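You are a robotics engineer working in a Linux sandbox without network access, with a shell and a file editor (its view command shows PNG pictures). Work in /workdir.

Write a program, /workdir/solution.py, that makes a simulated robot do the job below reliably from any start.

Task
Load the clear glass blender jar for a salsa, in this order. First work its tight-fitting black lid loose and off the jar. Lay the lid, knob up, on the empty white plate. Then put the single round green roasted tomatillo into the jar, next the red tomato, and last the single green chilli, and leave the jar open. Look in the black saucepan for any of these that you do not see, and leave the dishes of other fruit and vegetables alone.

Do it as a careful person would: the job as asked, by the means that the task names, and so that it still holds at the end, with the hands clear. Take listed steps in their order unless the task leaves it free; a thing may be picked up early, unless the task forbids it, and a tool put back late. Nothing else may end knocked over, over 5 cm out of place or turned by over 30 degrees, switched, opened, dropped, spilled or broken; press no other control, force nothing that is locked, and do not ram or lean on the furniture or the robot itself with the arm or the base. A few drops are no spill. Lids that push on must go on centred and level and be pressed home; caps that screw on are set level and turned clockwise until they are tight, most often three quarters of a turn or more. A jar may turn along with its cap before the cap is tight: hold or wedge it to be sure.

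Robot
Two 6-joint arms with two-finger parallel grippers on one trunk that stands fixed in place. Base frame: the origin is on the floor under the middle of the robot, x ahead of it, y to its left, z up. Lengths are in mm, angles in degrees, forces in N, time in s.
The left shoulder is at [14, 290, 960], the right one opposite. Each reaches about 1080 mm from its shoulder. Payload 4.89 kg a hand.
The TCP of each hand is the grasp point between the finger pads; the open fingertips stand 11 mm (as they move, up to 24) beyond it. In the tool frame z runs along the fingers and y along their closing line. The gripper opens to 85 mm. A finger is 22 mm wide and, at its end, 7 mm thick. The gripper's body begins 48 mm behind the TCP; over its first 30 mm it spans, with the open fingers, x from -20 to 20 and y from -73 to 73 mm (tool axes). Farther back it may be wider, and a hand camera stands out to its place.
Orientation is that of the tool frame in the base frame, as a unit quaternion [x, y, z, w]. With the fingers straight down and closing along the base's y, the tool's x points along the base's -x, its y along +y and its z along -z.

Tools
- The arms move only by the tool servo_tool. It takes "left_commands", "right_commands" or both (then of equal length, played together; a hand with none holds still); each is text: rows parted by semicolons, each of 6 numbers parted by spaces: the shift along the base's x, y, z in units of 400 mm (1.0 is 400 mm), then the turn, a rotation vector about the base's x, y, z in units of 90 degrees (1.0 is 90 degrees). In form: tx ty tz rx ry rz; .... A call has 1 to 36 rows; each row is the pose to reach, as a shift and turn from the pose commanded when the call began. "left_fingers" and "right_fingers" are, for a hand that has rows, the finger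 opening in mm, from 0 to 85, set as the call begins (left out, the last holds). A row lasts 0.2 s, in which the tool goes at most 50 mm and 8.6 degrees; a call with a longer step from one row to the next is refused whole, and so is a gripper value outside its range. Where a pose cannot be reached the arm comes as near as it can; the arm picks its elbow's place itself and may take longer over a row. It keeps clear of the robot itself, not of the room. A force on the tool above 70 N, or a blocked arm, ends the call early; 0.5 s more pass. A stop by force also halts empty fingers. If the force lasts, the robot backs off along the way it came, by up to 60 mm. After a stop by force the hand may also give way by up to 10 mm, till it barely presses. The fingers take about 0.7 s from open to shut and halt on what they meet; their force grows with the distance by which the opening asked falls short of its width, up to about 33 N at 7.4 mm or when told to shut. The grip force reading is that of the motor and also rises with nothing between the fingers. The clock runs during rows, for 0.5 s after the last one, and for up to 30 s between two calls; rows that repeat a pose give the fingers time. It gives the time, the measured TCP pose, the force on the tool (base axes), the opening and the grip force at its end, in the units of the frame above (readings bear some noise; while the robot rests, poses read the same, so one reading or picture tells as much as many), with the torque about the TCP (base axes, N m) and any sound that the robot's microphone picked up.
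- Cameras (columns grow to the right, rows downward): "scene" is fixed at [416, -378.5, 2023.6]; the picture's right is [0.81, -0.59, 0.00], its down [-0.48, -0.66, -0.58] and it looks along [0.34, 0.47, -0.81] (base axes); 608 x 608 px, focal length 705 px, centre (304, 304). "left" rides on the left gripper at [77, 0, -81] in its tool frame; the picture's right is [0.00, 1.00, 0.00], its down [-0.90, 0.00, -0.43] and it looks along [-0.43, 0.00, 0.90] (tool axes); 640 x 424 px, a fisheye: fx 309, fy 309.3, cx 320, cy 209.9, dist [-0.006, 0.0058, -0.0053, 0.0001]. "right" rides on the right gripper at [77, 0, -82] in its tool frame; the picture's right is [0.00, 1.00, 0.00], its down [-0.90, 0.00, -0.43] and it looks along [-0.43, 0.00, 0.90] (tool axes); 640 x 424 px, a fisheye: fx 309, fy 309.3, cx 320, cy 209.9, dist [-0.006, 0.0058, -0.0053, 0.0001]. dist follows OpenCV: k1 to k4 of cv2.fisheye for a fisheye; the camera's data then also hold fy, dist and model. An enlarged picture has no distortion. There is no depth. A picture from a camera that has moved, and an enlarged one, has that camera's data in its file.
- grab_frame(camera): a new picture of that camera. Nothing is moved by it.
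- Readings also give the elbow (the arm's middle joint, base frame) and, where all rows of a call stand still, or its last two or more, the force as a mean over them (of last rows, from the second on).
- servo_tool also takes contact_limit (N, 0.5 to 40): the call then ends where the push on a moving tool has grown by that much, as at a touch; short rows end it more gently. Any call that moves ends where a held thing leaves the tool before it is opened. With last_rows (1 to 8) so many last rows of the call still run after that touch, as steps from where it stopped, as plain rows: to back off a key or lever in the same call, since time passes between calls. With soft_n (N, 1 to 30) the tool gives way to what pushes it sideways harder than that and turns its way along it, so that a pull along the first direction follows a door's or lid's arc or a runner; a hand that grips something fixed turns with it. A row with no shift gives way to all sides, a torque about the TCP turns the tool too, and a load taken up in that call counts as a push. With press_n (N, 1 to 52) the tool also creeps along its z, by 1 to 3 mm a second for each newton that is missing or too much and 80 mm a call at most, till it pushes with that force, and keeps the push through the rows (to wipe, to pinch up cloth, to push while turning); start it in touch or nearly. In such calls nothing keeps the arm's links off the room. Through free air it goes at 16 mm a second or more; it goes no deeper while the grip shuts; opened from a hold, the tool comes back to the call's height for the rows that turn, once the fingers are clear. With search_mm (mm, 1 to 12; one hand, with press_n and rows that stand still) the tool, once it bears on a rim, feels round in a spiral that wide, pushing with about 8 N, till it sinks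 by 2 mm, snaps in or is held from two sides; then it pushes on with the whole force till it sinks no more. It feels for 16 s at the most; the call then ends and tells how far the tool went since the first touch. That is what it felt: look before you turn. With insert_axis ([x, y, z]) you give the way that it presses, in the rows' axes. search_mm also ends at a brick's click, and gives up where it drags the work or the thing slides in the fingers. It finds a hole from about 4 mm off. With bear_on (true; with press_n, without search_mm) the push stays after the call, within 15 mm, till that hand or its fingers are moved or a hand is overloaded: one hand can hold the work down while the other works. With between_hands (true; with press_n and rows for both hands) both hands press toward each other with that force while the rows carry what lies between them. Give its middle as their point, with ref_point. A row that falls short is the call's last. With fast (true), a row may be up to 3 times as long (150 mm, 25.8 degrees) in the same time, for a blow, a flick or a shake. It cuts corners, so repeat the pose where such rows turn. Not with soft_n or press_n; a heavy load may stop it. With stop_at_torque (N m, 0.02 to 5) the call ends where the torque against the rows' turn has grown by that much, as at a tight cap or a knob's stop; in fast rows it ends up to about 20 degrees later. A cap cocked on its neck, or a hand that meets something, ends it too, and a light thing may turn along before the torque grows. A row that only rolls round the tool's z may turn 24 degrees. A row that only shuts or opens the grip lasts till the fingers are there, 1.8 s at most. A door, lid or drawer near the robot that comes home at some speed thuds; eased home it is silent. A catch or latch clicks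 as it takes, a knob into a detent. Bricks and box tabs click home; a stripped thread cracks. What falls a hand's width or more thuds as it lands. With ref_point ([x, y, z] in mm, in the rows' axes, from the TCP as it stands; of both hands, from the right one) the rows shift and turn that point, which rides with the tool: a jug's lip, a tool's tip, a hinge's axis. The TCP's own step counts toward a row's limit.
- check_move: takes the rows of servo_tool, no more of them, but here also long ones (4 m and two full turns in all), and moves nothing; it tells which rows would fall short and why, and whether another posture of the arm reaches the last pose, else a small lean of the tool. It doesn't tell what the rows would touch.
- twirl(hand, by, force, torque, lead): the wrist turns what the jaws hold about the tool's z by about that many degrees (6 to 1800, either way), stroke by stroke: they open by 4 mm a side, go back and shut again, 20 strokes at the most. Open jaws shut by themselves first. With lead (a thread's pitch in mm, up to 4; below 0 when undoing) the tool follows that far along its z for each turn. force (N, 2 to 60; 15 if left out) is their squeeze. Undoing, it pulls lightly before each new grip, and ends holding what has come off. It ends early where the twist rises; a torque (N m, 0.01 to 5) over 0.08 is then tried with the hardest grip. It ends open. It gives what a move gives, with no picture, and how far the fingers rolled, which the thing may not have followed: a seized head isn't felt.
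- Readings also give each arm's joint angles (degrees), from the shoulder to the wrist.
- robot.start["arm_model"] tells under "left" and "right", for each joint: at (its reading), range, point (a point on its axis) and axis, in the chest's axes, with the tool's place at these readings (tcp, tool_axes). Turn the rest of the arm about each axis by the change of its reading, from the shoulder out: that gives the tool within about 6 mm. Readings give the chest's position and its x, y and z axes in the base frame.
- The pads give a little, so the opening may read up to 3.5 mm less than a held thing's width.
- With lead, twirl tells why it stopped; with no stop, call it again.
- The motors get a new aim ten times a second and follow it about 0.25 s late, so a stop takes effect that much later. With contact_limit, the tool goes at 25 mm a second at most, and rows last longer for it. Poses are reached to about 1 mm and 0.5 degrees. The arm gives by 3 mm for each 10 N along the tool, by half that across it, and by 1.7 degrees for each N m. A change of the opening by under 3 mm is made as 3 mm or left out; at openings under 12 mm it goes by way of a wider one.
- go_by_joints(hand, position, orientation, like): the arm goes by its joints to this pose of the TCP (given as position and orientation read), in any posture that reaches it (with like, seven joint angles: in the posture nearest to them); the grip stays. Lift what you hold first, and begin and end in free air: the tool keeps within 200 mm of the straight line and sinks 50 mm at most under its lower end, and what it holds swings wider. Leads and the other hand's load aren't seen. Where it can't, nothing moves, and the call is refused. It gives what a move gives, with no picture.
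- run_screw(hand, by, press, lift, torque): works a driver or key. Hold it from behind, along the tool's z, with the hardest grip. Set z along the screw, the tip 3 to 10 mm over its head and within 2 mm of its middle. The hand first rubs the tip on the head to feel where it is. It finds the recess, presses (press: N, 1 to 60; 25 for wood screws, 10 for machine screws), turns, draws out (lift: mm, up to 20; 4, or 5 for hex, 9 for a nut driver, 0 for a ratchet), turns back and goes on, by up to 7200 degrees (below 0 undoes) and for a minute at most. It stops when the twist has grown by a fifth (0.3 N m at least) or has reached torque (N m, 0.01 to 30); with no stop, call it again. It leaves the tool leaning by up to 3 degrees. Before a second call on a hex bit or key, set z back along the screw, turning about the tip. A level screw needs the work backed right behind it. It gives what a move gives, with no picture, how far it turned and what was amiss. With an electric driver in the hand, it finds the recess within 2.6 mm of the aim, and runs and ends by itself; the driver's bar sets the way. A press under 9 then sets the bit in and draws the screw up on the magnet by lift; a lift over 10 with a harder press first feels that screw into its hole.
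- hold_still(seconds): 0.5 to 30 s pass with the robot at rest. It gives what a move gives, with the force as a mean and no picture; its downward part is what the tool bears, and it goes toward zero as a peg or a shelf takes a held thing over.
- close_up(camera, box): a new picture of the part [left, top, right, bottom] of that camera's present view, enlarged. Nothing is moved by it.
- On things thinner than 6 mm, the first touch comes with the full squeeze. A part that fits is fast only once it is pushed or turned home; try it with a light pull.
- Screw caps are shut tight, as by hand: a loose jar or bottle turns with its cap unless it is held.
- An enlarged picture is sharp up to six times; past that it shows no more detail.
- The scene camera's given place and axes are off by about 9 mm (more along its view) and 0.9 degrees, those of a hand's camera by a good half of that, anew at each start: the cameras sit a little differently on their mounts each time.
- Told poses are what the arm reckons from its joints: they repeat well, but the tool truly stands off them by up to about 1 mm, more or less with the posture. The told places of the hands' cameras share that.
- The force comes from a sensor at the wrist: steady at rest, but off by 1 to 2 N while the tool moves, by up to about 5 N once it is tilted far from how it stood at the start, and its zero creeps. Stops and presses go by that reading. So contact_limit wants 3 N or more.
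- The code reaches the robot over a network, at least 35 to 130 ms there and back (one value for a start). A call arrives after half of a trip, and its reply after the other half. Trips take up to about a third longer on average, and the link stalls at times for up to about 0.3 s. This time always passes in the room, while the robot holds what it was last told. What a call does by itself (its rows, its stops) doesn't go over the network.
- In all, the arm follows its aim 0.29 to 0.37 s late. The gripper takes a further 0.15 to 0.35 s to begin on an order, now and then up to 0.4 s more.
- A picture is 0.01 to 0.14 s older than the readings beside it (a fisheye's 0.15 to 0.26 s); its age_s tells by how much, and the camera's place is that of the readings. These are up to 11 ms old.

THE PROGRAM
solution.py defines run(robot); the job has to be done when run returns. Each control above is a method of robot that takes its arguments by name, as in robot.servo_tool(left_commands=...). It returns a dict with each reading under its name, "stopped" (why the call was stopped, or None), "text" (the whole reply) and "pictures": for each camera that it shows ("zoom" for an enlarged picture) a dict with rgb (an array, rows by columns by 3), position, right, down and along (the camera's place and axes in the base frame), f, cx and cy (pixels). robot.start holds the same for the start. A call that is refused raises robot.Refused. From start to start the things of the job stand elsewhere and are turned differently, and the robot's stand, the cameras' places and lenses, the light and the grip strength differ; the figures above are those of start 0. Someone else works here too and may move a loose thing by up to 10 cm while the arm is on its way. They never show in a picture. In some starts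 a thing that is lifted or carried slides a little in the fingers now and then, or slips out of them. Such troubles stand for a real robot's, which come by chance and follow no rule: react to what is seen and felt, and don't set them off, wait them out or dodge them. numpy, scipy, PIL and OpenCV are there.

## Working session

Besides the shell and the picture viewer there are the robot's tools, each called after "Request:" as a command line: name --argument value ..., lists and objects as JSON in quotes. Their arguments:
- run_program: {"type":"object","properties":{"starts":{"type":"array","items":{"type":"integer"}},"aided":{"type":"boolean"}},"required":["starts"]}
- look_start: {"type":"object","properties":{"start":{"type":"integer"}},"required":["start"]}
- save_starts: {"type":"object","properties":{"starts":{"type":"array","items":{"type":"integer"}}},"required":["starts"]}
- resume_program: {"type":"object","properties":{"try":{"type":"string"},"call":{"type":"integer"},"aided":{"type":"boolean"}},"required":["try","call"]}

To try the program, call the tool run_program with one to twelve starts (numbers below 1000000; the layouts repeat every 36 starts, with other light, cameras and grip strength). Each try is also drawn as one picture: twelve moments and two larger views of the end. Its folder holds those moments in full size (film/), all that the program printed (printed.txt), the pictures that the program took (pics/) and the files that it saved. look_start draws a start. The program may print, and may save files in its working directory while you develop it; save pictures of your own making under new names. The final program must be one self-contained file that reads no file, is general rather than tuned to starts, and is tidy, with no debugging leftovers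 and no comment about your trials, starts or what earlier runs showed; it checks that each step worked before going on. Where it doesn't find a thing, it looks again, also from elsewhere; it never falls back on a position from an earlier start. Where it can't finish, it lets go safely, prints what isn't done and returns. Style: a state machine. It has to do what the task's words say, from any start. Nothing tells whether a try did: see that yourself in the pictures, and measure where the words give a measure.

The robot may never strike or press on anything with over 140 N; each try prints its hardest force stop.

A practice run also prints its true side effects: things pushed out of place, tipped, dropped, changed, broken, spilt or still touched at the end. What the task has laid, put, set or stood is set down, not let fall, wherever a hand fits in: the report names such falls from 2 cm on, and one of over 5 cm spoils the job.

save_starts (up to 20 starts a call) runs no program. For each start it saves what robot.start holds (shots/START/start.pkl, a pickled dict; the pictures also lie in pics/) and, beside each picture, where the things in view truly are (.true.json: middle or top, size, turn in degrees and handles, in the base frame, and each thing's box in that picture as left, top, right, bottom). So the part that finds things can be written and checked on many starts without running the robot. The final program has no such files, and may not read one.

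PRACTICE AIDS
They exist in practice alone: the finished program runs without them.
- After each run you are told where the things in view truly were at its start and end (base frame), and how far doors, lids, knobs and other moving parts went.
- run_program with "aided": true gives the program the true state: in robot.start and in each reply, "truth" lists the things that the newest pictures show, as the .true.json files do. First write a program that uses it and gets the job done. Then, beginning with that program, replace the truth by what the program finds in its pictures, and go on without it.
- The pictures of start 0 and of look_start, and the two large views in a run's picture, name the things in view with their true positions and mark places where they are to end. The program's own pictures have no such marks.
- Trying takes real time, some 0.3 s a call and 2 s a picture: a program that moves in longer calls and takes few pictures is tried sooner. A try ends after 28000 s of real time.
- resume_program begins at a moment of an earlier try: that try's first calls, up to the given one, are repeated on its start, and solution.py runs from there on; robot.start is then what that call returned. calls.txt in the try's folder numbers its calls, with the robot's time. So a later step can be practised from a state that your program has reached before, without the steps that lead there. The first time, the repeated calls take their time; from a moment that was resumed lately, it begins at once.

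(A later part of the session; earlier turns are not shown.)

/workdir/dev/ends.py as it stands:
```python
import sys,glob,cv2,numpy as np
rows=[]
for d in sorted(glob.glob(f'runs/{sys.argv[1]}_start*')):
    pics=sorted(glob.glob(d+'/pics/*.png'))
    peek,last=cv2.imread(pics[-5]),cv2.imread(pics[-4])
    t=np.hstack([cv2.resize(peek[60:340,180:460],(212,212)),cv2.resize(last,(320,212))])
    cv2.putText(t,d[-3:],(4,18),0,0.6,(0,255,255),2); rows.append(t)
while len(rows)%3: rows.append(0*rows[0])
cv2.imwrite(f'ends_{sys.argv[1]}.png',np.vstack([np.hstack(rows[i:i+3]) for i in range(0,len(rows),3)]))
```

Request:
run_program --starts '[400,401,402,403,404,405,406,407,408,409,410,411]'

```text
start 400: the program ran to its end; ended at 278 s after 191 calls; force stops 0; side effects: none; picture: runs/071_start400/film.png
truly, at the start (base frame, mm): blender jar middle [878.0, 292.0, 1017.0], turned -13.0 degrees; blender lid middle [854.0, 298.0, 1150.0], turned -13.0 degrees; enamel plate middle [765.0, 709.0, 911.0], turned -152.0 degrees; roasted tomatillo middle [889.0, -285.0, 964.0], turned -93.0 degrees; plum tomato middle [851.0, -205.0, 972.0], turned -95.0 degrees; jalapeno chilli middle [994.0, 487.0, 911.0], turned -88.0 degrees
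truly, at the end (base frame, mm): blender jar middle [875.0, 300.0, 1017.0], turned -6.0 degrees; blender lid middle [765.0, 708.0, 927.0], turned -97.0 degrees; enamel plate middle [765.0, 709.0, 911.0], turned -152.0 degrees; plum tomato middle [836.0, 316.0, 950.0], turned -136.0 degrees; jalapeno chilli middle [863.0, 287.0, 958.0], turned -112.0 degrees; saucepan middle [903.0, -308.0, 1005.0], turned -52.0 degrees
truly, parts that move: blender rotor turns from 0 (shut) to 360 (open) degrees: -0 at the start, -0.1 to 20.4 on the way, 20.4 at the end; pot drawer slides from 0 (shut) to 350 (open) mm: 0 at the start, 0 to 0 on the way, 0 at the end; oven knob turns from 0 (shut) to 240 (open) degrees: 0 at the start, 0 to 0 on the way, 0 at the end; pan drawer slides from 0 (shut) to 350 (open) mm: 0 at the start, 0 to 0 on the way, 0 at the end; oven light button slides from 0 (shut) to 4 (open) mm: -0 at the start, -0 to -0 on the way, -0 at the end; front left burner knob turns from 0 (shut) to 160 (open) degrees: 0 at the start, 0 to 0 on the way, 0 at the end; back left burner knob turns from 0 (shut) to 160 (open) degrees: 0 at the start, 0 to 0 on the way, 0 at the end; centre burner knob turns from 0 (shut) to 160 (open) degrees: 0 at the start, 0 to 0 on the way, 0 at the end
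The jar is loaded and open.

start 401: the program ran to its end; ended at 240 s after 172 calls; force stops 0; side effects: none; picture: runs/071_start401/film.png
truly, at the start (base frame, mm): blender jar middle [798.0, 82.0, 1017.0], turned -159.0 degrees; blender lid middle [820.0, 91.0, 1150.0], turned -159.0 degrees; enamel plate middle [795.0, 455.0, 911.0], turned 149.0 degrees; roasted tomatillo middle [889.0, -285.0, 964.0], turned -93.0 degrees; plum tomato middle [851.0, -205.0, 972.0], turned -95.0 degrees; jalapeno chilli middle [853.0, 258.0, 911.0], turned 4.0 degrees
truly, at the end (base frame, mm): blender jar middle [852.0, 90.0, 1017.0], turned -157.0 degrees; blender lid middle [795.0, 455.0, 927.0], turned -159.0 degrees; enamel plate middle [795.0, 455.0, 911.0], turned 149.0 degrees; roasted tomatillo middle [888.0, 79.0, 935.0], turned -54.0 degrees; plum tomato middle [859.0, 112.0, 949.0], turned -126.0 degrees; jalapeno chilli middle [879.0, 74.0, 964.0], turned 12.0 degrees; saucepan middle [903.0, -308.0, 1005.0], turned -52.0 degrees
truly, parts that move: blender rotor turns from 0 (shut) to 360 (open) degrees: -0 at the start, -1.2 to 1.4 on the way, 1.4 at the end; oven knob turns from 0 (shut) to 240 (open) degrees: 0 at the start, 0 to 0 on the way, 0 at the end; oven light button slides from 0 (shut) to 4 (open) mm: -0 at the start, -0 to -0 on the way, -0 at the end; pot drawer slides from 0 (shut) to 350 (open) mm: 0 at the start, 0 to 0 on the way, 0 at the end; pan drawer slides from 0 (shut) to 350 (open) mm: 0 at the start, 0 to 0 on the way, 0 at the end; front left burner knob turns from 0 (shut) to 160 (open) degrees: 0 at the start, 0 to 0 on the way, 0 at the end; back left burner knob turns from 0 (shut)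 to 160 (open) degrees: 0 at the start, 0 to 0 on the way, 0 at the end; centre burner knob turns from 0 (shut) to 160 (open) degrees: 0 at the start, 0 to 0 on the way, 0 at the end
The jar is loaded and open.

start 402: the program ran to its end; ended at 299 s after 220 calls; force stops 0; side effects: none; picture: runs/071_start402/film.png
truly, at the start (base frame, mm): blender jar middle [1003.0, 177.0, 1017.0], turned -12.0 degrees; blender lid middle [979.0, 182.0, 1150.0], turned -12.0 degrees; enamel plate middle [823.0, 550.0, 911.0], turned -70.0 degrees; roasted tomatillo middle [939.0, -285.0, 964.0], turned -93.0 degrees; plum tomato middle [901.0, -205.0, 972.0], turned -95.0 degrees; jalapeno chilli middle [959.0, 320.0, 911.0], turned -94.0 degrees
truly, at the end (base frame, mm): blender jar middle [995.0, 170.0, 1017.0], turned -15.0 degrees; blender lid middle [824.0, 549.0, 927.0], turned -16.0 degrees; enamel plate middle [823.0, 550.0, 911.0], turned -70.0 degrees; roasted tomatillo middle [1000.0, 177.0, 937.0], turned -128.0 degrees; plum tomato middle [967.0, 198.0, 948.0], turned 31.0 degrees; jalapeno chilli middle [976.0, 148.0, 939.0], turned -171.0 degrees
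truly, parts that move: blender rotor turns from 0 (shut) to 360 (open) degrees: -0 at the start, -1.1 to 8.4 on the way, 8.4 at the end; pot drawer slides from 0 (shut) to 350 (open) mm: 0 at the start, 0 to 0 on the way, 0 at the end; oven knob turns from 0 (shut) to 240 (open) degrees: 0 at the start, 0 to 0 on the way, 0 at the end; oven light button slides from 0 (shut) to 4 (open) mm: -0 at the start, -0 to -0 on the way, -0 at the end; pan drawer slides from 0 (shut) to 350 (open) mm: 0 at the start, 0 to 0 on the way, 0 at the end; front left burner knob turns from 0 (shut) to 160 (open) degrees: 0 at the start, 0 to 0 on the way, 0 at the end; back left burner knob turns from 0 (shut) to 160 (open) degrees: 0 at the start, 0 to 0 on the way, 0 at the end; centre burner knob turns from 0 (shut) to 160 (open) degrees: 0 at the start, 0 to 0 on the way, 0 at the end
The jar is loaded and open.

start 403: the program ran to its end; ended at 232 s after 162 calls; force stops 0; side effects: none; picture: runs/071_start403/film.png
truly, at the start (base frame, mm): blender jar middle [686.0, 29.0, 1017.0], turned -137.0 degrees; blender lid middle [704.0, 45.0, 1150.0], turned -137.0 degrees; enamel plate middle [791.0, 421.0, 911.0], turned 136.0 degrees; roasted tomatillo middle [839.0, -334.0, 964.0], turned -93.0 degrees; plum tomato middle [801.0, -255.0, 972.0], turned -95.0 degrees; jalapeno chilli middle [950.0, 220.0, 911.0], turned -8.0 degrees
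truly, at the end (base frame, mm): blender jar middle [687.0, 29.0, 1017.0], turned -137.0 degrees; blender lid middle [791.0, 422.0, 927.0], turned -137.0 degrees; enamel plate middle [791.0, 421.0, 911.0], turned 136.0 degrees; roasted tomatillo middle [707.0, 19.0, 940.0], turned -111.0 degrees; plum tomato middle [724.0, 57.0, 950.0], turned -41.0 degrees; jalapeno chilli middle [685.0, 36.0, 944.0], turned -84.0 degrees; saucepan middle [853.0, -358.0, 1005.0], turned -52.0 degrees
truly, parts that move: blender rotor turns from 0 (shut) to 360 (open) degrees: -0 at the start, -0 to 3.4 on the way, 3.4 at the end; oven knob turns from 0 (shut) to 240 (open) degrees: 0 at the start, 0 to 0 on the way, 0 at the end; oven light button slides from 0 (shut) to 4 (open) mm: -0 at the start, -0 to -0 on the way, -0 at the end; front left burner knob turns from 0 (shut) to 160 (open) degrees: 0 at the start, 0 to 0 on the way, 0 at the end; pot drawer slides from 0 (shut) to 350 (open) mm: 0 at the start, 0 to 0 on the way, 0 at the end; pan drawer slides from 0 (shut) to 350 (open) mm: 0 at the start, 0 to 0 on the way, 0 at the end; back left burner knob turns from 0 (shut) to 160 (open) degrees: 0 at the start, 0 to 0 on the way, 0 at the end
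The jar is loaded and open.

start 404: the program ran to its end; ended at 223 s after 165 calls; force stops 0; side effects: none; picture: runs/071_start404/film.png
truly, at the start (base frame, mm): blender jar middle [831.0, 123.0, 1017.0], turned -92.0 degrees; blender lid middle [832.0, 147.0, 1150.0], turned -92.0 degrees; enamel plate middle [861.0, 685.0, 911.0], turned -70.0 degrees; roasted tomatillo middle [889.0, -285.0, 964.0], turned -93.0 degrees; plum tomato middle [851.0, -205.0, 972.0], turned -95.0 degrees; jalapeno chilli middle [899.0, 408.0, 911.0], turned 45.0 degrees
truly, at the end (base frame, mm): blender jar middle [831.0, 123.0, 1017.0], turned -92.0 degrees; blender lid middle [861.0, 684.0, 927.0], turned -52.0 degrees; enamel plate middle [861.0, 685.0, 911.0], turned -70.0 degrees; roasted tomatillo middle [806.0, 147.0, 937.0], turned 131.0 degrees; plum tomato middle [853.0, 153.0, 951.0], turned -71.0 degrees; jalapeno chilli middle [812.0, 120.0, 951.0], turned 178.0 degrees; saucepan middle [903.0, -308.0, 1005.0], turned -52.0 degrees
truly, parts that move: blender rotor turns from 0 (shut) to 360 (open) degrees: -0 at the start, -1.8 to -0 on the way, -1.8 at the end; oven knob turns from 0 (shut) to 240 (open) degrees: 0 at the start, 0 to 0 on the way, 0 at the end; oven light button slides from 0 (shut) to 4 (open) mm: -0 at the start, -0 to -0 on the way, -0 at the end; pot drawer slides from 0 (shut) to 350 (open) mm: 0 at the start, 0 to 0 on the way, 0 at the end; pan drawer slides from 0 (shut) to 350 (open) mm: 0 at the start, 0 to 0 on the way, 0 at the end; front left burner knob turns from 0 (shut) to 160 (open) degrees: 0 at the start, 0 to 0 on the way, 0 at the end; back left burner knob turns from 0 (shut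) to 160 (open) degrees: 0 at the start, 0 to 0 on the way, 0 at the end; centre burner knob turns from 0 (shut) to 160 (open) degrees: 0 at the start, 0 to 0 on the way, 0 at the end
The jar is loaded and open.

start 405: the program ran to its end; ended at 227 s after 169 calls; force stops 0; side effects: none; picture: runs/071_start405/film.png
truly, at the start (base frame, mm): blender jar middle [855.0, 121.0, 1017.0], turned -158.0 degrees; blender lid middle [877.0, 131.0, 1150.0], turned -158.0 degrees; enamel plate middle [877.0, 702.0, 911.0], turned 179.0 degrees; roasted tomatillo middle [889.0, -285.0, 964.0], turned -93.0 degrees; plum tomato middle [851.0, -205.0, 972.0], turned -95.0 degrees; jalapeno chilli middle [917.0, 322.0, 911.0], turned 88.0 degrees
truly, at the end (base frame, mm): blender jar middle [891.0, 55.0, 1017.0], turned -156.0 degrees; blender lid middle [880.0, 703.0, 927.0], turned -127.0 degrees; enamel plate middle [878.0, 702.0, 911.0], turned 179.0 degrees; roasted tomatillo middle [889.0, 69.0, 936.0], turned -5.0 degrees; plum tomato middle [932.0, 76.0, 948.0], turned 129.0 degrees; jalapeno chilli middle [894.0, 44.0, 950.0], turned 178.0 degrees; saucepan middle [903.0, -308.0, 1005.0], turned -52.0 degrees
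truly, parts that move: blender rotor turns from 0 (shut) to 360 (open) degrees: -0 at the start, -0.5 to -0 on the way, -0.5 at the end; oven knob turns from 0 (shut) to 240 (open) degrees: 0 at the start, 0 to 0 on the way, 0 at the end; oven light button slides from 0 (shut) to 4 (open) mm: -0 at the start, -0 to -0 on the way, -0 at the end; pot drawer slides from 0 (shut) to 350 (open) mm: 0 at the start, 0 to 0 on the way, 0 at the end; pan drawer slides from 0 (shut) to 350 (open) mm: 0 at the start, 0 to 0 on the way, 0 at the end; front left burner knob turns from 0 (shut) to 160 (open) degrees: 0 at the start, 0 to 0 on the way, 0 at the end
The jar is loaded and open.

start 406: the program ran to its end; ended at 232 s after 158 calls; force stops 0; side effects: none; picture: runs/071_start406/film.png
truly, at the start (base frame, mm): blender jar middle [753.0, 122.0, 1017.0], turned 176.0 degrees; blender lid middle [777.0, 120.0, 1150.0], turned 176.0 degrees; enamel plate middle [865.0, 536.0, 911.0], turned -66.0 degrees; roasted tomatillo middle [889.0, -285.0, 964.0], turned -93.0 degrees; plum tomato middle [851.0, -205.0, 972.0], turned -95.0 degrees; jalapeno chilli middle [1015.0, 31.0, 911.0], turned -102.0 degrees
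truly, at the end (base frame, mm): blender jar middle [753.0, 121.0, 1017.0], turned 175.0 degrees; blender lid middle [866.0, 535.0, 927.0], turned -175.0 degrees; enamel plate middle [865.0, 536.0, 911.0], turned -66.0 degrees; roasted tomatillo middle [799.0, 111.0, 935.0], turned -145.0 degrees; plum tomato middle [760.0, 131.0, 949.0], turned -112.0 degrees; jalapeno chilli middle [788.0, 112.0, 963.0], turned -118.0 degrees; saucepan middle [903.0, -308.0, 1005.0], turned -52.0 degrees
truly, parts that move: blender rotor turns from 0 (shut) to 360 (open) degrees: -0 at the start, -0.1 to 2.2 on the way, 2.2 at the end; oven knob turns from 0 (shut) to 240 (open) degrees: 0 at the start, 0 to 0 on the way, 0 at the end; pot drawer slides from 0 (shut) to 350 (open) mm: 0 at the start, 0 to 0 on the way, 0 at the end; oven light button slides from 0 (shut) to 4 (open) mm: -0 at the start, -0 to -0 on the way, -0 at the end; pan drawer slides from 0 (shut) to 350 (open) mm: 0 at the start, 0 to 0 on the way, 0 at the end; front left burner knob turns from 0 (shut) to 160 (open) degrees: 0 at the start, 0 to 0 on the way, 0 at the end; back left burner knob turns from 0 (shut) to 160 (open) degrees: 0 at the start, 0 to 0 on the way, 0 at the end; centre burner knob turns from 0 (shut) to 160 (open) degrees: 0 at the start, 0 to 0 on the way, 0 at the end
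The jar is loaded and open.

start 407: the program ran to its end; ended at 291 s after 217 calls; force stops 0; side effects: none; picture: runs/071_start407/film.png
truly, at the start (base frame, mm): blender jar middle [834.0, 164.0, 1017.0], turned -126.0 degrees; blender lid middle [848.0, 183.0, 1150.0], turned -126.0 degrees; enamel plate middle [786.0, 616.0, 911.0], turned 158.0 degrees; roasted tomatillo middle [889.0, -284.0, 964.0], turned -93.0 degrees; plum tomato middle [851.0, -205.0, 972.0], turned -95.0 degrees; jalapeno chilli middle [1041.0, 200.0, 911.0], turned -166.0 degrees
truly, at the end (base frame, mm): blender jar middle [832.0, 164.0, 1017.0], turned -126.0 degrees; blender lid middle [789.0, 616.0, 927.0], turned -126.0 degrees; enamel plate middle [786.0, 616.0, 911.0], turned 158.0 degrees; roasted tomatillo middle [827.0, 166.0, 935.0], turned -106.0 degrees; plum tomato middle [854.0, 202.0, 950.0], turned 171.0 degrees; jalapeno chilli middle [845.0, 150.0, 951.0], turned -151.0 degrees; saucepan middle [903.0, -308.0, 1005.0], turned -52.0 degrees
truly, parts that move: blender rotor turns from 0 (shut) to 360 (open) degrees: -0 at the start, -0.1 to 0.3 on the way, 0.3 at the end; pot drawer slides from 0 (shut) to 350 (open) mm: 0 at the start, 0 to 0 on the way, 0 at the end; pan drawer slides from 0 (shut) to 350 (open) mm: 0 at the start, 0 to 0 on the way, 0 at the end; oven knob turns from 0 (shut) to 240 (open) degrees: 0 at the start, 0 to 0 on the way, 0 at the end; oven light button slides from 0 (shut) to 4 (open) mm: -0 at the start, -0 to -0 on the way, -0 at the end; front left burner knob turns from 0 (shut) to 160 (open) degrees: 0 at the start, 0 to 0 on the way, 0 at the end
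The jar is loaded and open.

start 408: the program ran to its end; ended at 375 s after 267 calls; force stops 0; side effects: none; picture: runs/071_start408/film.png
truly, at the start (base frame, mm): blender jar middle [913.0, 66.0, 1017.0], turned -81.0 degrees; blender lid middle [909.0, 90.0, 1150.0], turned -81.0 degrees; enamel plate middle [926.0, 581.0, 911.0], turned 106.0 degrees; roasted tomatillo middle [939.0, -335.0, 964.0], turned -93.0 degrees; plum tomato middle [901.0, -255.0, 972.0], turned -95.0 degrees; jalapeno chilli middle [950.0, 321.0, 911.0], turned 90.0 degrees
truly, at the end (base frame, mm): blender jar middle [914.0, 66.0, 1017.0], turned -81.0 degrees; blender lid middle [927.0, 580.0, 927.0], turned -70.0 degrees; enamel plate middle [926.0, 581.0, 911.0], turned 106.0 degrees; roasted tomatillo middle [900.0, 70.0, 937.0], turned 99.0 degrees; plum tomato middle [922.0, 108.0, 949.0], turned -36.0 degrees; jalapeno chilli middle [909.0, 72.0, 961.0], turned 154.0 degrees
truly, parts that move: blender rotor turns from 0 (shut) to 360 (open) degrees: -0 at the start, -0 to 0.3 on the way, 0.2 at the end; oven knob turns from 0 (shut) to 240 (open) degrees: 0 at the start, 0 to 0 on the way, 0 at the end; oven light button slides from 0 (shut) to 4 (open) mm: -0 at the start, -0 to -0 on the way, -0 at the end; pot drawer slides from 0 (shut) to 350 (open) mm: 0 at the start, 0 to 0 on the way, 0 at the end; pan drawer slides from 0 (shut) to 350 (open) mm: 0 at the start, 0 to 0 on the way, 0 at the end; front left burner knob turns from 0 (shut) to 160 (open) degrees: 0 at the start, 0 to 0 on the way, 0 at the end; back left burner knob turns from 0 (shut) to 160 (open) degrees: 0 at the start, 0 to 0 on the way, 0 at the end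; centre burner knob turns from 0 (shut) to 160 (open) degrees: 0 at the start, 0 to 0 on the way, 0 at the end
Could not pick an ingredient up: the tomatillo is not in sight.
Could not pick an ingredient up: the tomatillo is not in sight.
Could not pick an ingredient up: the tomatillo is not in sight.
Could not pick an ingredient up: the tomatillo is not in sight.
Could not pick an ingredient up: the tomatillo is not in sight.
Could not pick an ingredient up: the tomatillo is not in sight.
The jar is loaded and open.

start 409: the program ran to its end; ended at 287 s after 200 calls; force stops 0; side effects: none; picture: runs/071_start409/film.png
truly, at the start (base frame, mm): blender jar middle [881.0, 102.0, 1017.0], turned 40.0 degrees; blender lid middle [863.0, 87.0, 1150.0], turned 40.0 degrees; enamel plate middle [746.0, 662.0, 911.0], turned 178.0 degrees; roasted tomatillo middle [889.0, -285.0, 964.0], turned -93.0 degrees; plum tomato middle [851.0, -205.0, 972.0], turned -95.0 degrees; jalapeno chilli middle [919.0, 595.0, 911.0], turned 126.0 degrees
truly, at the end (base frame, mm): blender jar middle [879.0, 94.0, 1017.0], turned 40.0 degrees; blender lid middle [743.0, 662.0, 927.0], turned 159.0 degrees; enamel plate middle [746.0, 662.0, 911.0], turned 178.0 degrees; roasted tomatillo middle [837.0, 93.0, 938.0], turned 114.0 degrees; plum tomato middle [882.0, 86.0, 950.0], turned 111.0 degrees; jalapeno chilli middle [867.0, 46.0, 957.0], turned -40.0 degrees; saucepan middle [903.0, -308.0, 1005.0], turned -52.0 degrees
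truly, parts that move: blender rotor turns from 0 (shut) to 360 (open) degrees: -0 at the start, -1.4 to -0 on the way, -1.3 at the end; pot drawer slides from 0 (shut) to 350 (open) mm: 0 at the start, 0 to 0 on the way, 0 at the end; oven knob turns from 0 (shut) to 240 (open) degrees: 0 at the start, 0 to 0 on the way, 0 at the end; pan drawer slides from 0 (shut) to 350 (open) mm: 0 at the start, 0 to 0 on the way, 0 at the end; oven light button slides from 0 (shut) to 4 (open) mm: -0 at the start, -0 to -0 on the way, -0 at the end; front left burner knob turns from 0 (shut) to 160 (open) degrees: 0 at the start, 0 to 0 on the way, 0 at the end; back left burner knob turns from 0 (shut) to 160 (open) degrees: 0 at the start, 0 to 0 on the way, 0 at the end; centre burner knob turns from 0 (shut) to 160 (open) degrees: 0 at the start, 0 to 0 on the way, 0 at the end
The jar is loaded and open.

start 410: the program ran to its end; ended at 253 s after 185 calls; force stops 0; side effects: none; picture: runs/071_start410/film.png
truly, at the start (base frame, mm): blender jar middle [769.0, 111.0, 1017.0], turned -3.0 degrees; blender lid middle [745.0, 113.0, 1150.0], turned -3.0 degrees; enamel plate middle [786.0, 548.0, 911.0], turned -41.0 degrees; roasted tomatillo middle [889.0, -285.0, 964.0], turned -93.0 degrees; plum tomato middle [851.0, -205.0, 972.0], turned -95.0 degrees; jalapeno chilli middle [936.0, 184.0, 911.0], turned -97.0 degrees
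truly, at the end (base frame, mm): blender jar middle [770.0, 113.0, 1017.0], turned -3.0 degrees; blender lid middle [787.0, 549.0, 927.0], turned -65.0 degrees; enamel plate middle [786.0, 548.0, 911.0], turned -41.0 degrees; roasted tomatillo middle [752.0, 90.0, 939.0], turned 41.0 degrees; plum tomato middle [729.0, 125.0, 950.0], turned -116.0 degrees; jalapeno chilli middle [772.0, 107.0, 946.0], turned -90.0 degrees; saucepan middle [903.0, -308.0, 1005.0], turned -52.0 degrees
truly, parts that move: hood light switch slides from 0 (shut) to 35 (open) mm: 0 at the start, 0 to 0 on the way, 0 at the end; blender rotor turns from 0 (shut) to 360 (open) degrees: -0 at the start, -7.1 to -0 on the way, -7.1 at the end; pot drawer slides from 0 (shut) to 350 (open) mm: 0 at the start, 0 to 0 on the way, 0 at the end; oven knob turns from 0 (shut) to 240 (open) degrees: 0 at the start, 0 to 0 on the way, 0 at the end; oven light button slides from 0 (shut) to 4 (open) mm: -0 at the start, -0 to -0 on the way, -0 at the end; front left burner knob turns from 0 (shut) to 160 (open) degrees: 0 at the start, 0 to 0 on the way, 0 at the end; pan drawer slides from 0 (shut) to 350 (open) mm: 0 at the start, 0 to 0 on the way, 0 at the end; back left burner knob turns from 0 (shut) to 160 (open) degrees: 0 at the start, 0 to 0 on the way, 0 at the end
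The jar is loaded and open.

start 411: the program ran to its end; ended at 274 s after 187 calls; force stops 0; side effects: none; picture: runs/071_start411/film.png
truly, at the start (base frame, mm): blender jar middle [774.0, 42.0, 1017.0], turned 97.0 degrees; blender lid middle [777.0, 18.0, 1150.0], turned 97.0 degrees; enamel plate middle [879.0, 575.0, 911.0], turned 75.0 degrees; roasted tomatillo middle [889.0, -334.0, 964.0], turned -93.0 degrees; plum tomato middle [851.0, -255.0, 972.0], turned -95.0 degrees; jalapeno chilli middle [841.0, 338.0, 911.0], turned -110.0 degrees
truly, at the end (base frame, mm): blender jar middle [775.0, 42.0, 1017.0], turned 98.0 degrees; blender lid middle [878.0, 576.0, 927.0], turned -175.0 degrees; enamel plate middle [878.0, 575.0, 911.0], turned 75.0 degrees; roasted tomatillo middle [756.0, 26.0, 935.0], turned 11.0 degrees; plum tomato middle [799.0, 14.0, 949.0], turned -99.0 degrees; jalapeno chilli middle [755.0, 41.0, 956.0], turned -153.0 degrees
truly, parts that move: blender rotor turns from 0 (shut) to 360 (open) degrees: -0 at the start, -0.2 to 2.1 on the way, 2.1 at the end; oven knob turns from 0 (shut) to 240 (open) degrees: 0 at the start, 0 to 0 on the way, 0 at the end; pot drawer slides from 0 (shut) to 350 (open) mm: 0 at the start, 0 to 0 on the way, 0 at the end; oven light button slides from 0 (shut) to 4 (open) mm: -0 at the start, -0 to -0 on the way, -0 at the end; pan drawer slides from 0 (shut) to 350 (open) mm: 0 at the start, 0 to 0 on the way, 0 at the end; front left burner knob turns from 0 (shut) to 160 (open) degrees: 0 at the start, 0 to 0 on the way, 0 at the end; back left burner knob turns from 0 (shut) to 160 (open) degrees: 0 at the start, 0 to 0 on the way, 0 at the end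; centre burner knob turns from 0 (shut) to 160 (open) degrees: 0 at the start, 0 to 0 on the way, 0 at the end
The jar is loaded and open.
```

```bash
cd /workdir && python dev/ends.py 071; ls runs/071_start408/pics | grep png | tr '\n' ' '; ls runs/071_start400/pics | grep png | tr '\n' ' '; cat src/e_see.py
```

```text
000_left.png 000_right.png 000_scene.png 003_left.png 007_right.png 010_left.png 013_right.png 015_left.png 019_left.png 020_right.png 024_right.png 030_left.png 031_right.png 037_left.png 038_right.png 045_left.png 046_right.png 056_left.png 079_left.png 080_right.png 089_left.png 095_right.png 101_left.png 102_right.png 108_left.png 109_right.png 115_right.png 121_left.png 122_right.png 128_left.png 129_right.png 135_right.png 140_left.png 141_right.png 147_left.png 148_right.png 154_right.png 160_left.png 161_right.png 166_left.png 167_right.png 173_right.png 179_left.png 180_right.png 185_left.png 186_right.png 192_right.png 198_left.png 199_right.png 204_left.png 205_right.png 211_right.png 221_left.png 222_right.png 233_left.png 239_right.png 251_left.png 252_right.png 265_left.png 268_left.png 280_left.png 281_right.png 292_left.png 297_left.png 298_right.png 303_left.png 304_right.png 000_left.png 000_right.png 000_scene.png 003_left.png 007_right.png 010_left.png 014_right.png 015_left.png 019_left.png 020_right.png 024_right.png 030_left.png 031_right.png 037_left.png 038_right.png 045_left.png 056_left.png 063_left.png 064_right.png 074_left.png 095_left.png 096_right.png 105_left.png 111_left.png 112_right.png 123_left.png 124_right.png 130_right.png 143_left.png 144_right.png 155_left.png 161_right.png 171_left.png 172_right.png 184_left.png 189_left.png 199_left.png 200_right.png 211_left.png 217_left.png 218_right.png 223_left.png 224_right.png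 # ---------------------------------------------------------------- pictures

# A tone weighs the logarithms of red, green and blue, so that a clear step across an edge comes to about 1.
LIGHT = np.array([1.0, 1.0, 1.0])
COOL = np.array([-12.0, 0.0, 12.0])
BLURS = (0.8, 1.5, 3.0, 6.0)
NEAR = 300.0  # what is seen from farther off than this counts for less


@dataclass
class Edge:
    """Part of the outline of a thing, for each of many guesses of its place."""
    points: np.ndarray
    outward: np.ndarray     # unit vectors across the edge and across the line of sight
    weight: np.ndarray
    tones: tuple            # the inside exceeds the outside in at least one of them


@dataclass
class Camera:
    """What is peculiar to a hand's camera."""
    mount_error: tuple = (0.0, 0.0, 0.0)  # how far it sits off its told place, in its own axes
    aim_error: tuple = (0.0, 0.0)         # how many pixels off the picture's middle its told line of sight lies
    cast: tuple = (0.0, 0.0, 0.0)         # the logarithms of the colour that it gives the counter


class View:
    """A picture from a hand's camera."""

    def __init__(self, picture, camera):
        self.rgb = picture["rgb"].astype(np.float32)
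        self.logs = [np.log(cv2.GaussianBlur(self.rgb, (0, 0), blur) + 12.0) - np.float32(camera.cast)
                     for blur in BLURS]
        self.focal = np.array([picture["f"], picture["fy"]])
        self.centre = np.array([picture["cx"], picture["cy"]]) + camera.aim_error
        self.dist = np.r_[picture["dist"][::-1], 1.0]
        self.axes = np.array([picture["right"], picture["down"], picture["along"]], float)
        self.place = picture["position"] + camera.mount_error @ self.axes
        height, width = self.rgb.shape[:2]
        rows, columns = np.mgrid[:height, :width]
        self.offsets = (np.stack([columns, rows], -1) - self.centre) / self.focal
        self.clear = (norm(self.offsets) < 1.02).astype(np.float32)

    def project(self, points):
        local = (points - self.place) @ self.axes.T
        aside = np.maximum(np.hypot(local[..., 0], local[..., 1]), 1e-6)
        angle = np.arctan2(aside, local[..., 2])
        angle *= np.polyval(self.dist, np.minimum(angle, 1.3) ** 2)
        return self.centre + self.focal * local[..., :2] * (angle / aside)[..., None]

    def cover(self, middles, radii):
        """A picture that is 1 where these spheres are."""
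        offsets = self.offsets[2::4, 2::4]
        angle = norm(offsets)[..., None]
        rays = np.concatenate([offsets * np.sinc(angle / np.pi), np.cos(angle)], -1) @ self.axes
        to = middles - self.place
        apart = norm(to) > radii + 20.0
        covered = (rays @ to[apart].T > np.sqrt(dot(to, to)[apart] - radii[apart] ** 2)).any(-1)
        return cv2.resize(covered.astype(np.float32), self.clear.shape[::-1])

    def hide(self, middles, radii):
        self.clear *= 1.0 - self.cover(middles, radii)

    @staticmethod
    def sample(image, pixels):
        flat = pixels.reshape(-1, 2).astype(np.float32)
        values = cv2.remap(image, np.resize(flat, (len(flat) // 4096 + 1, 4096, 2)), None, cv2.INTER_LINEAR)
        return values.reshape(-1, *image.shape[2:])[:len(flat)].reshape(pixels.shape[:-1] + image.shape[2:])

    def sees(self, points):
        return self.sample(self.clear, self.project(points)) > 0.99

    def colour(self, points):
        """Logarithms of red, green and blue where the points are."""
        return self.sample(self.logs[1], self.project(points))

    def steps(self, edge, slack):
        """How clear a step there is within `slack` of each point of an edge, and the points' weights."""
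        distance = norm(edge.points - self.place)
        pixel = distance[..., None] / self.focal[0]
        reach = np.maximum(slack, 1.2 * pixel)
        logs = self.logs[np.searchsorted(BLURS[1:], 0.8 * np.median(reach / pixel))]
        inside, outside = (self.project(edge.points + side * reach * edge.outward) for side in (-1.0, 1.0))
        seen = np.minimum(self.sample(self.clear, inside), self.sample(self.clear, outside)) > 0.99
        step = (self.sample(logs, inside) - self.sample(logs, outside)) @ np.transpose(edge.tones)
        return np.tanh(step.max(-1)), seen * edge.weight * np.minimum(NEAR / distance, 1.0)


# ---------------------------------------------------------------- fitting outlines to pictures

def across(view, points, tangent, outward):
    normal = unit(np.cross(tangent, points - view.place))
    return normal * np.sign(dot(normal, outward))[..., None]


def ring_edge(view, middles, radius, weight, tones, count=48, face=0):
    """A level circle. With face 1 (-1), only where it bounds the outline of a cylinder whose top (bottom) it is."""
    outward = heading(np.arange(count) * 360.0 / count)
    points = middles[:, None] + radius * outward
    sight = view.place - points
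    used = (dot(sight, outward) > 0.0) != (face * sight[..., 2] > 0.0) if face else np.ones(points.shape[:2])
    return Edge(points, across(view, points, np.cross(UP, outward), outward), used * weight / count, tones)


def side_edges(view, starts, ends, radii, weight, tones, count=10):
    """The two sides of a round bar or cone."""
    axis, length = unit(ends - starts)[:, None], norm(ends - starts)[:, None]
    to_camera = (view.place - starts)[:, None]
    along = dot(to_camera, axis)
    radial = to_camera - along[..., None] * axis
    cos = (radii[0] + (radii[1] - radii[0]) * along / length) / np.maximum(norm(radial), 1e-6)
    side, share = grid([-1, 1], (np.arange(count) + 0.5) / count)
    sin = side * np.sqrt(np.maximum(1.0 - cos ** 2, 0.0))
    outward = cos[..., None] * unit(radial) + sin[..., None] * np.cross(axis, unit(radial))
    rise = length[..., None] * axis + (radii[1] - radii[0]) * outward
    points = starts[:, None] + radii[0] * outward + share[:, None] * rise
    return Edge(points, across(view, points, rise, outward), (np.abs(sin) > 0.2) * weight / (2 * count), tones)


def oval_edge(view, middles, yaws, size, weight, tones, count=28):
    """The outline of an ellipsoid that lies level."""
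    sight = unit(middles - view.place)
    right = unit(np.cross(view.axes[1], sight))
    circle = heading(np.arange(count) * 360.0 / count)[:, :2] @ np.stack([right, np.cross(sight, right)], 1)
    half = yawed(yaws) * np.asarray(size) / 2
    stretched = circle @ half
    points = middles[:, None] + unit(stretched) @ np.swapaxes(half, 1, 2)
    return Edge(points, circle, norm(np.roll(points, 1, 1) - points) * weight / (np.pi * np.mean(size)), tones)


def match(views, outline, guesses, slack):
    """How well the outline at each guess matches the views: near 1 if it is wholly seen and all its edges are clear."""
    scores = []
    for first in range(0, len(guesses), 1000):
        total, seen = 0.0, 0.2
        for view in views:
            for edge in outline(view, guesses[first:first + 1000]):
                steps, weights = view.steps(edge, slack)
                total, seen = total + dot(steps, weights), seen + weights.sum(-1)
        scores.append(total / seen)
    return np.concatenate(scores)


def fit(views, outline, guesses, spacing, slack, near=None):
    """The best match (its parameters and score), refined from the best of the guesses, which lie `spacing` apart.

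    A thing that was last seen at `near` has to match a little better anywhere else.
    """
    def rate(guesses, slack):
        away = 0.0 if near is None else norm(guesses[:, :2] - near[:2])
        return match(views, outline, guesses, slack) - 0.05 * np.minimum(away / 40.0, 1.0)

    spacing = np.asarray(spacing, float)
    if not len(guesses):
        return None, 0.0
    scores, picks = rate(guesses, slack), []
    for _ in range(6):
        picks.append(guesses[np.argmax(scores)])
        scores[(np.abs(guesses - picks[-1]) <= 2.5 * spacing + 1e-6).all(-1)] = -np.inf
    picks = np.array(picks)
    nudges = np.stack(grid(*([-2, -1, 0, 1, 2] if step else [0] for step in spacing)), -1) * spacing
    for shrink in (0.5, 0.25, 0.12, 0.06):
        guesses = picks[:, None] + shrink * nudges
        scores = rate(guesses.reshape(-1, len(spacing)), max(shrink, 0.25) * slack).reshape(len(picks), -1)
        order = np.argsort(-scores.max(-1))[:max(len(picks) // 2, 1)]
        picks = guesses[order, scores[order].argmax(-1)]
    return picks[0], scores.max()


def places(low, high, z, step):
    """Guesses all over a level rectangle."""
    return np.stack(grid(np.arange(low[0], high[0], step), np.arange(low[1], high[1], step), [z]), -1)


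def places_about(point, reach, step):
    return places(point - reach, point + reach + 1.0, point[2], step)


# ---------------------------------------------------------------- the things' outlines

# Edges of an open finger in the tool frame: start, end, the way from their dark side to their light one, point count.
PAD_EDGES = (((-10.2, 42.1, 8.0), (-10.2, 42.1, -26.9), (0, -1, 0), 12),
             ((-10.2, 42.1, 8.0), (10.2, 42.1, 8.0), (0, 0, 1), 10),
             ((10.2, 44.6, 8.0), (10.2, 44.6, -26.9), (0, 1, 0), 12),
             ((10.2, 49.8, 0.0), (10.2, 49.8, -26.9), (0, -1, 0), 8),
             ((10.2, 42.1, 8.0), (10.2, 49.8, 8.0), (0, 0, 1), 5),
             ((10.2, 44.6, -26.9), (10.2, 49.8, -26.9), (0, 0, 1), 5))


def pad_outline(view, mount_errors):
    """The hand's own open fingers, as its camera would see them if it sat so far off its told place."""
    points, tangents, outward = [], [], []
    for mirror in ((1, 1, 1), (1, -1, 1)):
        for *edge, count in PAD_EDGES:
            start, end, lighter = np.array(edge) * mirror
            points += list(np.linspace(start, end, 2 * count + 1)[1::2] - CAMERA_PLACE)
            tangents += [end - start] * count
            outward += [lighter] * count
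    points, tangents, outward = (np.array(a) @ CAMERA_AXES.T @ view.axes for a in (points, tangents, outward))
    points = view.place + points - mount_errors[:, None] @ view.axes
    return [Edge(points, across(view, points, tangents, outward), np.full(len(tangents), 1 / len(tangents)), (-LIGHT,))]


def lid_outline(view, knobs):
    dark, white = (-LIGHT, COOL), (LIGHT,)
    return [ring_edge(view, knobs - 19.3 * UP, LID_R - 3.0, 0.7, dark, face=1),
            ring_edge(view, knobs - 29.5 * UP, LID_R - 0.7, 0.7, dark, face=-1),
            ring_edge(view, knobs + 4.0 * UP, KNOB_R - 0.4, 0.3, white, 20, 1),
            ring_edge(view, knobs - 4.0 * UP, KNOB_R - 0.4, 0.3, white, 20, -1)]


def body_outline(view, feet):
    return [side_edges(view, feet + 70.0 * UP, feet + 222.0 * UP, (56.5, 70.5), 0.5, (COOL,), 16),
            side_edges(view, feet + 3.0 * UP, feet + 30.0 * UP, (48.0, 48.0), 0.15, (-LIGHT, COOL), 4),
            ring_edge(view, feet + 2.0 * UP, COLLAR_R - 1.0, 0.5, (-LIGHT, COOL), 32, -1),
            ring_edge(view, feet + 30.0 * UP, COLLAR_R - 0.5, 0.5, (LIGHT,), 32, -1)]


def open_jar_outline(view, feet):
    rim = feet + (RIM_Z + 1.0 - COUNTER_Z) * UP
    from_above = norm((feet - view.place)[:, :2])[:, None] < RIM_R + 25.0
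    return body_outline(view, feet) + [ring_edge(view, rim, RIM_R - 0.5, 0.6, (COOL,), 64, 1),
                                       ring_edge(view, rim, RIM_R - 4.5, 0.2, (-COOL,), 48, -1),
                                       ring_edge(view, feet + 30.0 * UP, 42.5, 0.5 * from_above, (-1.5 * LIGHT,), 32)]


def shut_jar_outline(view, feet):
    return body_outline(view, feet) + lid_outline(view, feet + (KNOB_Z - COUNTER_Z) * UP)


def handle_outline(view, guesses):
    """For guesses of the jar's foot and the handle's bearing."""
    corners = [guesses[:, :3] + out * heading(guesses[:, 3]) + (z - COUNTER_Z) * UP for out, z in HANDLE_CORNERS]
    return [side_edges(view, a, b, (8.0, 8.0), weight, (COOL, 2.0 * LIGHT), count)
            for a, b, weight, count in zip(corners, corners[1:], (0.2, 0.6, 0.2), (4, 12, 4))]


def plate_outline(view, middles):
    return [ring_edge(view, middles + 18.5 * UP, PLATE_R, 1.0, (COOL, 2.0 * LIGHT))]


def pan_outline(view, middles):
    return [ring_edge(view, middles + (PAN_Z - PAN_FLOOR_Z) * UP, PAN_R - 1.0, 1.0, (COOL, 2 * LIGHT, -2 * LIGHT), 64)]


def border_edge(view, starts, run, outward, tones, count=30):
    points = starts[:, None] + np.linspace(0.0, 1.0, count)[:, None] * run
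    return Edge(points, across(view, points, run, outward), np.full(count, 1.0 / count), tones)


def worktop_outline(view, corners):
    """For guesses of the corner where the counter's front meets the stove."""
    ahead, left = np.eye(3)[:2]
    return [border_edge(view, corners + 60.0 * left, 600.0 * left, -ahead, (LIGHT,)),
            border_edge(view, corners + (90.0, -38.0, 20.0), 450.0 * ahead, left, (-LIGHT,)),
            border_edge(view, corners + (50.0, -60.0, 20.0), -400.0 * left, -ahead, (-LIGHT,))]


# ---------------------------------------------------------------- finding the things

MOVED = 120.0  # how far from its last known place a thing is looked for in a single near view


def search_area(world, near, z, step):
    if near is not None:
        return places_about(at_height(near, z), MOVED, step)
    return places(world.corner + (20.0, -520.0, 0.0), world.corner + (560.0, 1020.0, 0.0), z, step)


def good(found, least):
    return found[0] if found[1] >= least else None


def find_again(find, views, world, before):
    """Look for a thing about its last known place, and then everywhere."""
    place = None if before is None else find(views, world, before)
    return find(views, world) if place is None else place


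def find_mount_error(views):
    guesses = np.stack(grid(*[np.arange(-18.0, 18.1, 1.5)] * 3), -1)
    return good(fit(views, pad_outline, guesses, (1.5, 1.5, 1.5), 1.2), 0.15)


def find_aim_error(views):
    """For two views from one place, rolled against each other: the shift of both pictures that makes them agree."""
    rays = np.stack(grid(*[np.linspace(-0.6, 0.6, 70)] * 2, [1.0]), -1) @ views[0].axes
    points = views[0].place + 600.0 * unit(rays)
    points = points[views[0].sees(points) & views[1].sees(points)]
    guesses = np.stack(grid(*[np.arange(-12.0, 12.1, 0.5)] * 2), -1)
    details = (np.tanh(10.0 * (view.logs[1] - view.logs[2]).mean(-1)) for view in views)
    a, b = (unit(view.sample(d, view.project(points) + guesses[:, None])) for view, d in zip(views, details))
    return good((guesses[np.argmax(dot(a, b))], dot(a, b).max()), 0.4)


def find_corner(views):
    guesses = places((COUNTER_X, -500.0), (900.0, 300.0), COUNTER_Z, 12.0)
    return good(fit(views, worktop_outline, guesses, (12.0, 12.0, 0.0), 12.0), 0.3)


def find_cast(views, corner):
    counter = places(corner + 20.0, corner + (400.0, 800.0, 0.0), COUNTER_Z, 15.0)
    return np.median(np.vstack([view.colour(counter[view.sees(counter)]) for view in views]), 0)


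def find_pan(views, world, near=None):
    guesses = search_area(world, near, PAN_FLOOR_Z, 6.0)
    guesses = guesses[guesses[:, 1] < world.corner[1] - 60.0]
    return good(fit(views, pan_outline, guesses, (6.0, 6.0, 0.0), 6.0, near), 0.42)


def find_plate(views, world, near=None):
    guesses = search_area(world, near, COUNTER_Z, 10.0)
    guesses = guesses[guesses[:, 1] > world.corner[1] + 50.0]
    return good(fit(views, plate_outline, guesses, (10.0, 10.0, 0.0), 10.0, near), 0.33)


def find_jar(views, world, near=None):
    guesses = search_area(world, near, COUNTER_Z, 7.0)
    outline = shut_jar_outline if world.lid_is_on else open_jar_outline
    return good(fit(views, outline, guesses[guesses[:, 1] > world.corner[1]], (7.0, 7.0, 0.0), 7.0, near), 0.23)


def find_knob(views, world, near=None):
    """The lid's knob, on the jar or lying knob up anywhere on the worktop."""
    guesses = search_area(world, near, KNOB_Z, 7.0)
    lying = np.c_[guesses[:, :2], world.ground(guesses) + LID_HEIGHT]
    if near is None:
        guesses = np.vstack([guesses[guesses[:, 1] > world.corner[1]], lying])
    elif near[2] < RIM_Z:
        guesses = lying
    return good(fit(views, lid_outline, guesses, (7.0, 7.0, 0.0), 7.0, near), 0.35)


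def find_handle(views, world):
    guesses = np.c_[np.tile(world.jar, (120, 1)), np.arange(-180.0, 180.0, 3.0)]
    found = good(fit(views, handle_outline, guesses, (0.0, 0.0, 0.0, 3.0), 6.0), 0.25)
    return None if found is None else wrap(found[3])


def has_colour(kind, logs):
    """Whether these colours could be the ingredient's."""
    red, yellow = logs[..., 0] - logs[..., 1], logs[..., 1] - logs[..., 2]
    return (kind.reds[0] < red) & (red < kind.reds[1]) & (kind.yellows[0] < yellow) & (yellow < kind.yellows[1])


def colour_share(kind, view, middles):
    """How much of the picture round each point has the ingredient's colour."""
    ball = np.stack(grid(*[[-0.17 * kind.width, 0.17 * kind.width]] * 3), -1)
    points = middles[:, None] + np.vstack([ball, 0.3 * kind.width * np.eye(3), -0.3 * kind.width * np.eye(3)])
    return (view.sees(points) & has_colour(kind, view.colour(points))).mean(-1)


def is_masked(view, world, spots):
    """Whether clutter or the jar's contents are seen in the place of these spots."""
    sight = spots + np.linspace(0.0, 0.6, 25)[:, None, None] * (view.place - spots)
    gaps = [post_distance(sight, middle, radius - 12.0, top) for middle, radius, top in world.clutter]
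    gaps.append(post_distance(sight, world.jar, COLLAR_R - 4.0, COLLAR_Z if world.lid_is_on else CONTENTS_Z))
    return np.min(gaps, (0, 1)) < 0.0


def find_item(kind, views, world, near=None):
    """An ingredient that lies outside the jar."""
    spots = search_area(world, near, 0.0, 5.0)
    spots[:, 2] = world.ground(spots) + kind.height / 2
    for other in world.without(kind).items.values():
        spots = spots[other.distance(spots) > 0.4 * kind.width]
    yaws, size = np.arange(0.0, 180.0, 20.0 if kind.is_long else 180.0), (kind.length, kind.width, kind.height)

    def outline(view, guesses):
        return [oval_edge(view, guesses[:, :3], guesses[:, 3], size, 1.0, (np.array(kind.tone),))]

    best = None, 0.0
    for view in views:
        likely = spots[has_colour(kind, view.colour(spots))]
        likely = likely[colour_share(kind, view, likely) > 0.55]
        likely = likely[~is_masked(view, world, likely)]
        guesses = np.c_[np.repeat(likely, len(yaws), 0), np.tile(yaws, len(likely))]
        found, score = fit([view], outline, guesses, (5.0, 5.0, 0.0, 20.0 * kind.is_long), 7.0, near)
        if score > best[1] and colour_share(kind, view, found[None, :3])[0] > 0.45:
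            best = found, score
    found = good(best, 0.4)
    return None if found is None else Item(kind, found[:3], found[3])


def is_in_jar(kind, view, world):
    """For a view down through the jar's mouth."""
    spots = np.vstack([places_about(at_height(world.jar, z), 42.0, 4.0) for z in (COLLAR_Z + 20.0, CONTENTS_Z - 15.0)])
    spots = spots[norm(spots[:, :2] - world.jar[:2]) < 42.0]
    return colour_share(kind, view, spots).max() > 0.55


def stands_out(view, counter):
    """A picture that is 1 where something else than the bare counter (these points) is shown."""
    change = view.logs[1] - np.median(view.colour(counter[view.sees(counter)]), 0)
    light = change.mean(-1)
    mask = (norm(change - light[..., None]) > 0.15) | (light < -0.75) | (np.hypot(*np.gradient(light)) > 0.04)
    mask = cv2.morphologyEx(mask.astype(np.uint8), cv2.MORPH_CLOSE, np.ones((7, 7)))
    _, patches, sizes, _ = cv2.connectedComponentsWithStats(1 - mask)
    return np.maximum(mask, sizes[patches, cv2.CC_STAT_AREA] < 1500).astype(np.float32)


def find_clutter(views, world, step=5.0):
    """The unknown things on the counter: upright cylinders that fill the places which no view shows to be empty."""
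    xs, ys = np.arange(20.0, 600.0, step), np.arange(20.0, 900.0, step)
    feet = world.corner + np.stack(grid(xs, ys, [0.0]), -1)
    points = feet + np.array([8.0, 22.0, 40.0, 65.0, 95.0])[:, None, None] * UP
    filled, witnesses = np.ones(points.shape[:2], bool), 0
    for view in views:
        seen = view.sees(points) & (view.sample(view.cover(*jar_spheres(world.jar)), view.project(points)) < 0.5)
        if seen.any():
            filled &= ~seen | (view.sample(stands_out(view, feet), view.project(points)) > 0.5)
            witnesses = witnesses + seen
    is_unknown = world.gap(points[0], "counter", "stove", "clutter") > 12.0
    filled = (is_unknown & ((filled & (witnesses >= 2)).mean(0) > 0.7)).reshape(len(xs), len(ys))
    radii = step * cv2.distanceTransform(filled.astype(np.uint8), cv2.DIST_L2, 5).ravel().clip(0.0, 12.0)
    posts = []
    while radii.max() > 22.0:
        middle, radius = feet[np.argmax(radii)], radii.max()
        posts.append((middle, radius, CLUTTER_Z))
        radii[norm(feet - middle) < radius] = 0.0
    return posts
```

View /workdir/ends_071.png

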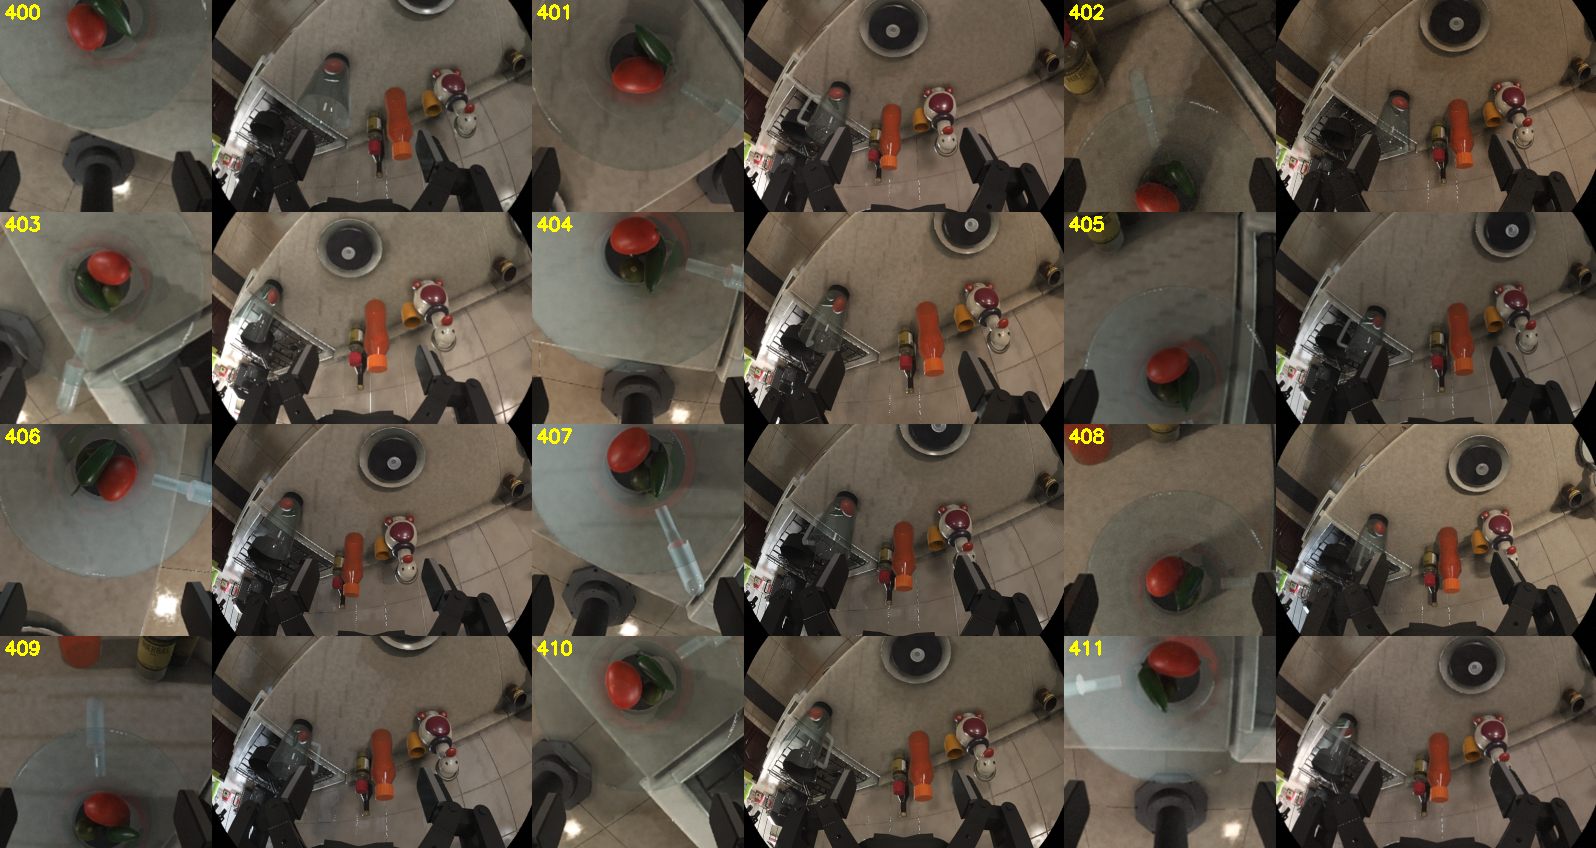

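```bash
cd /workdir && python - <<'E'
import cv2,numpy as np
def L(f): return cv2.imread(f)
a=[L('runs/071_start400/pics/155_left.png')]+[L(f'runs/071_start408/pics/{n}_right.png') for n in ('095','115','135','192','211')]
cv2.imwrite('view/c408.png',np.vstack([np.hstack(a[:2]),np.hstack(a[2:4]),np.hstack(a[4:])]))
E
```

```text
(no output)
```

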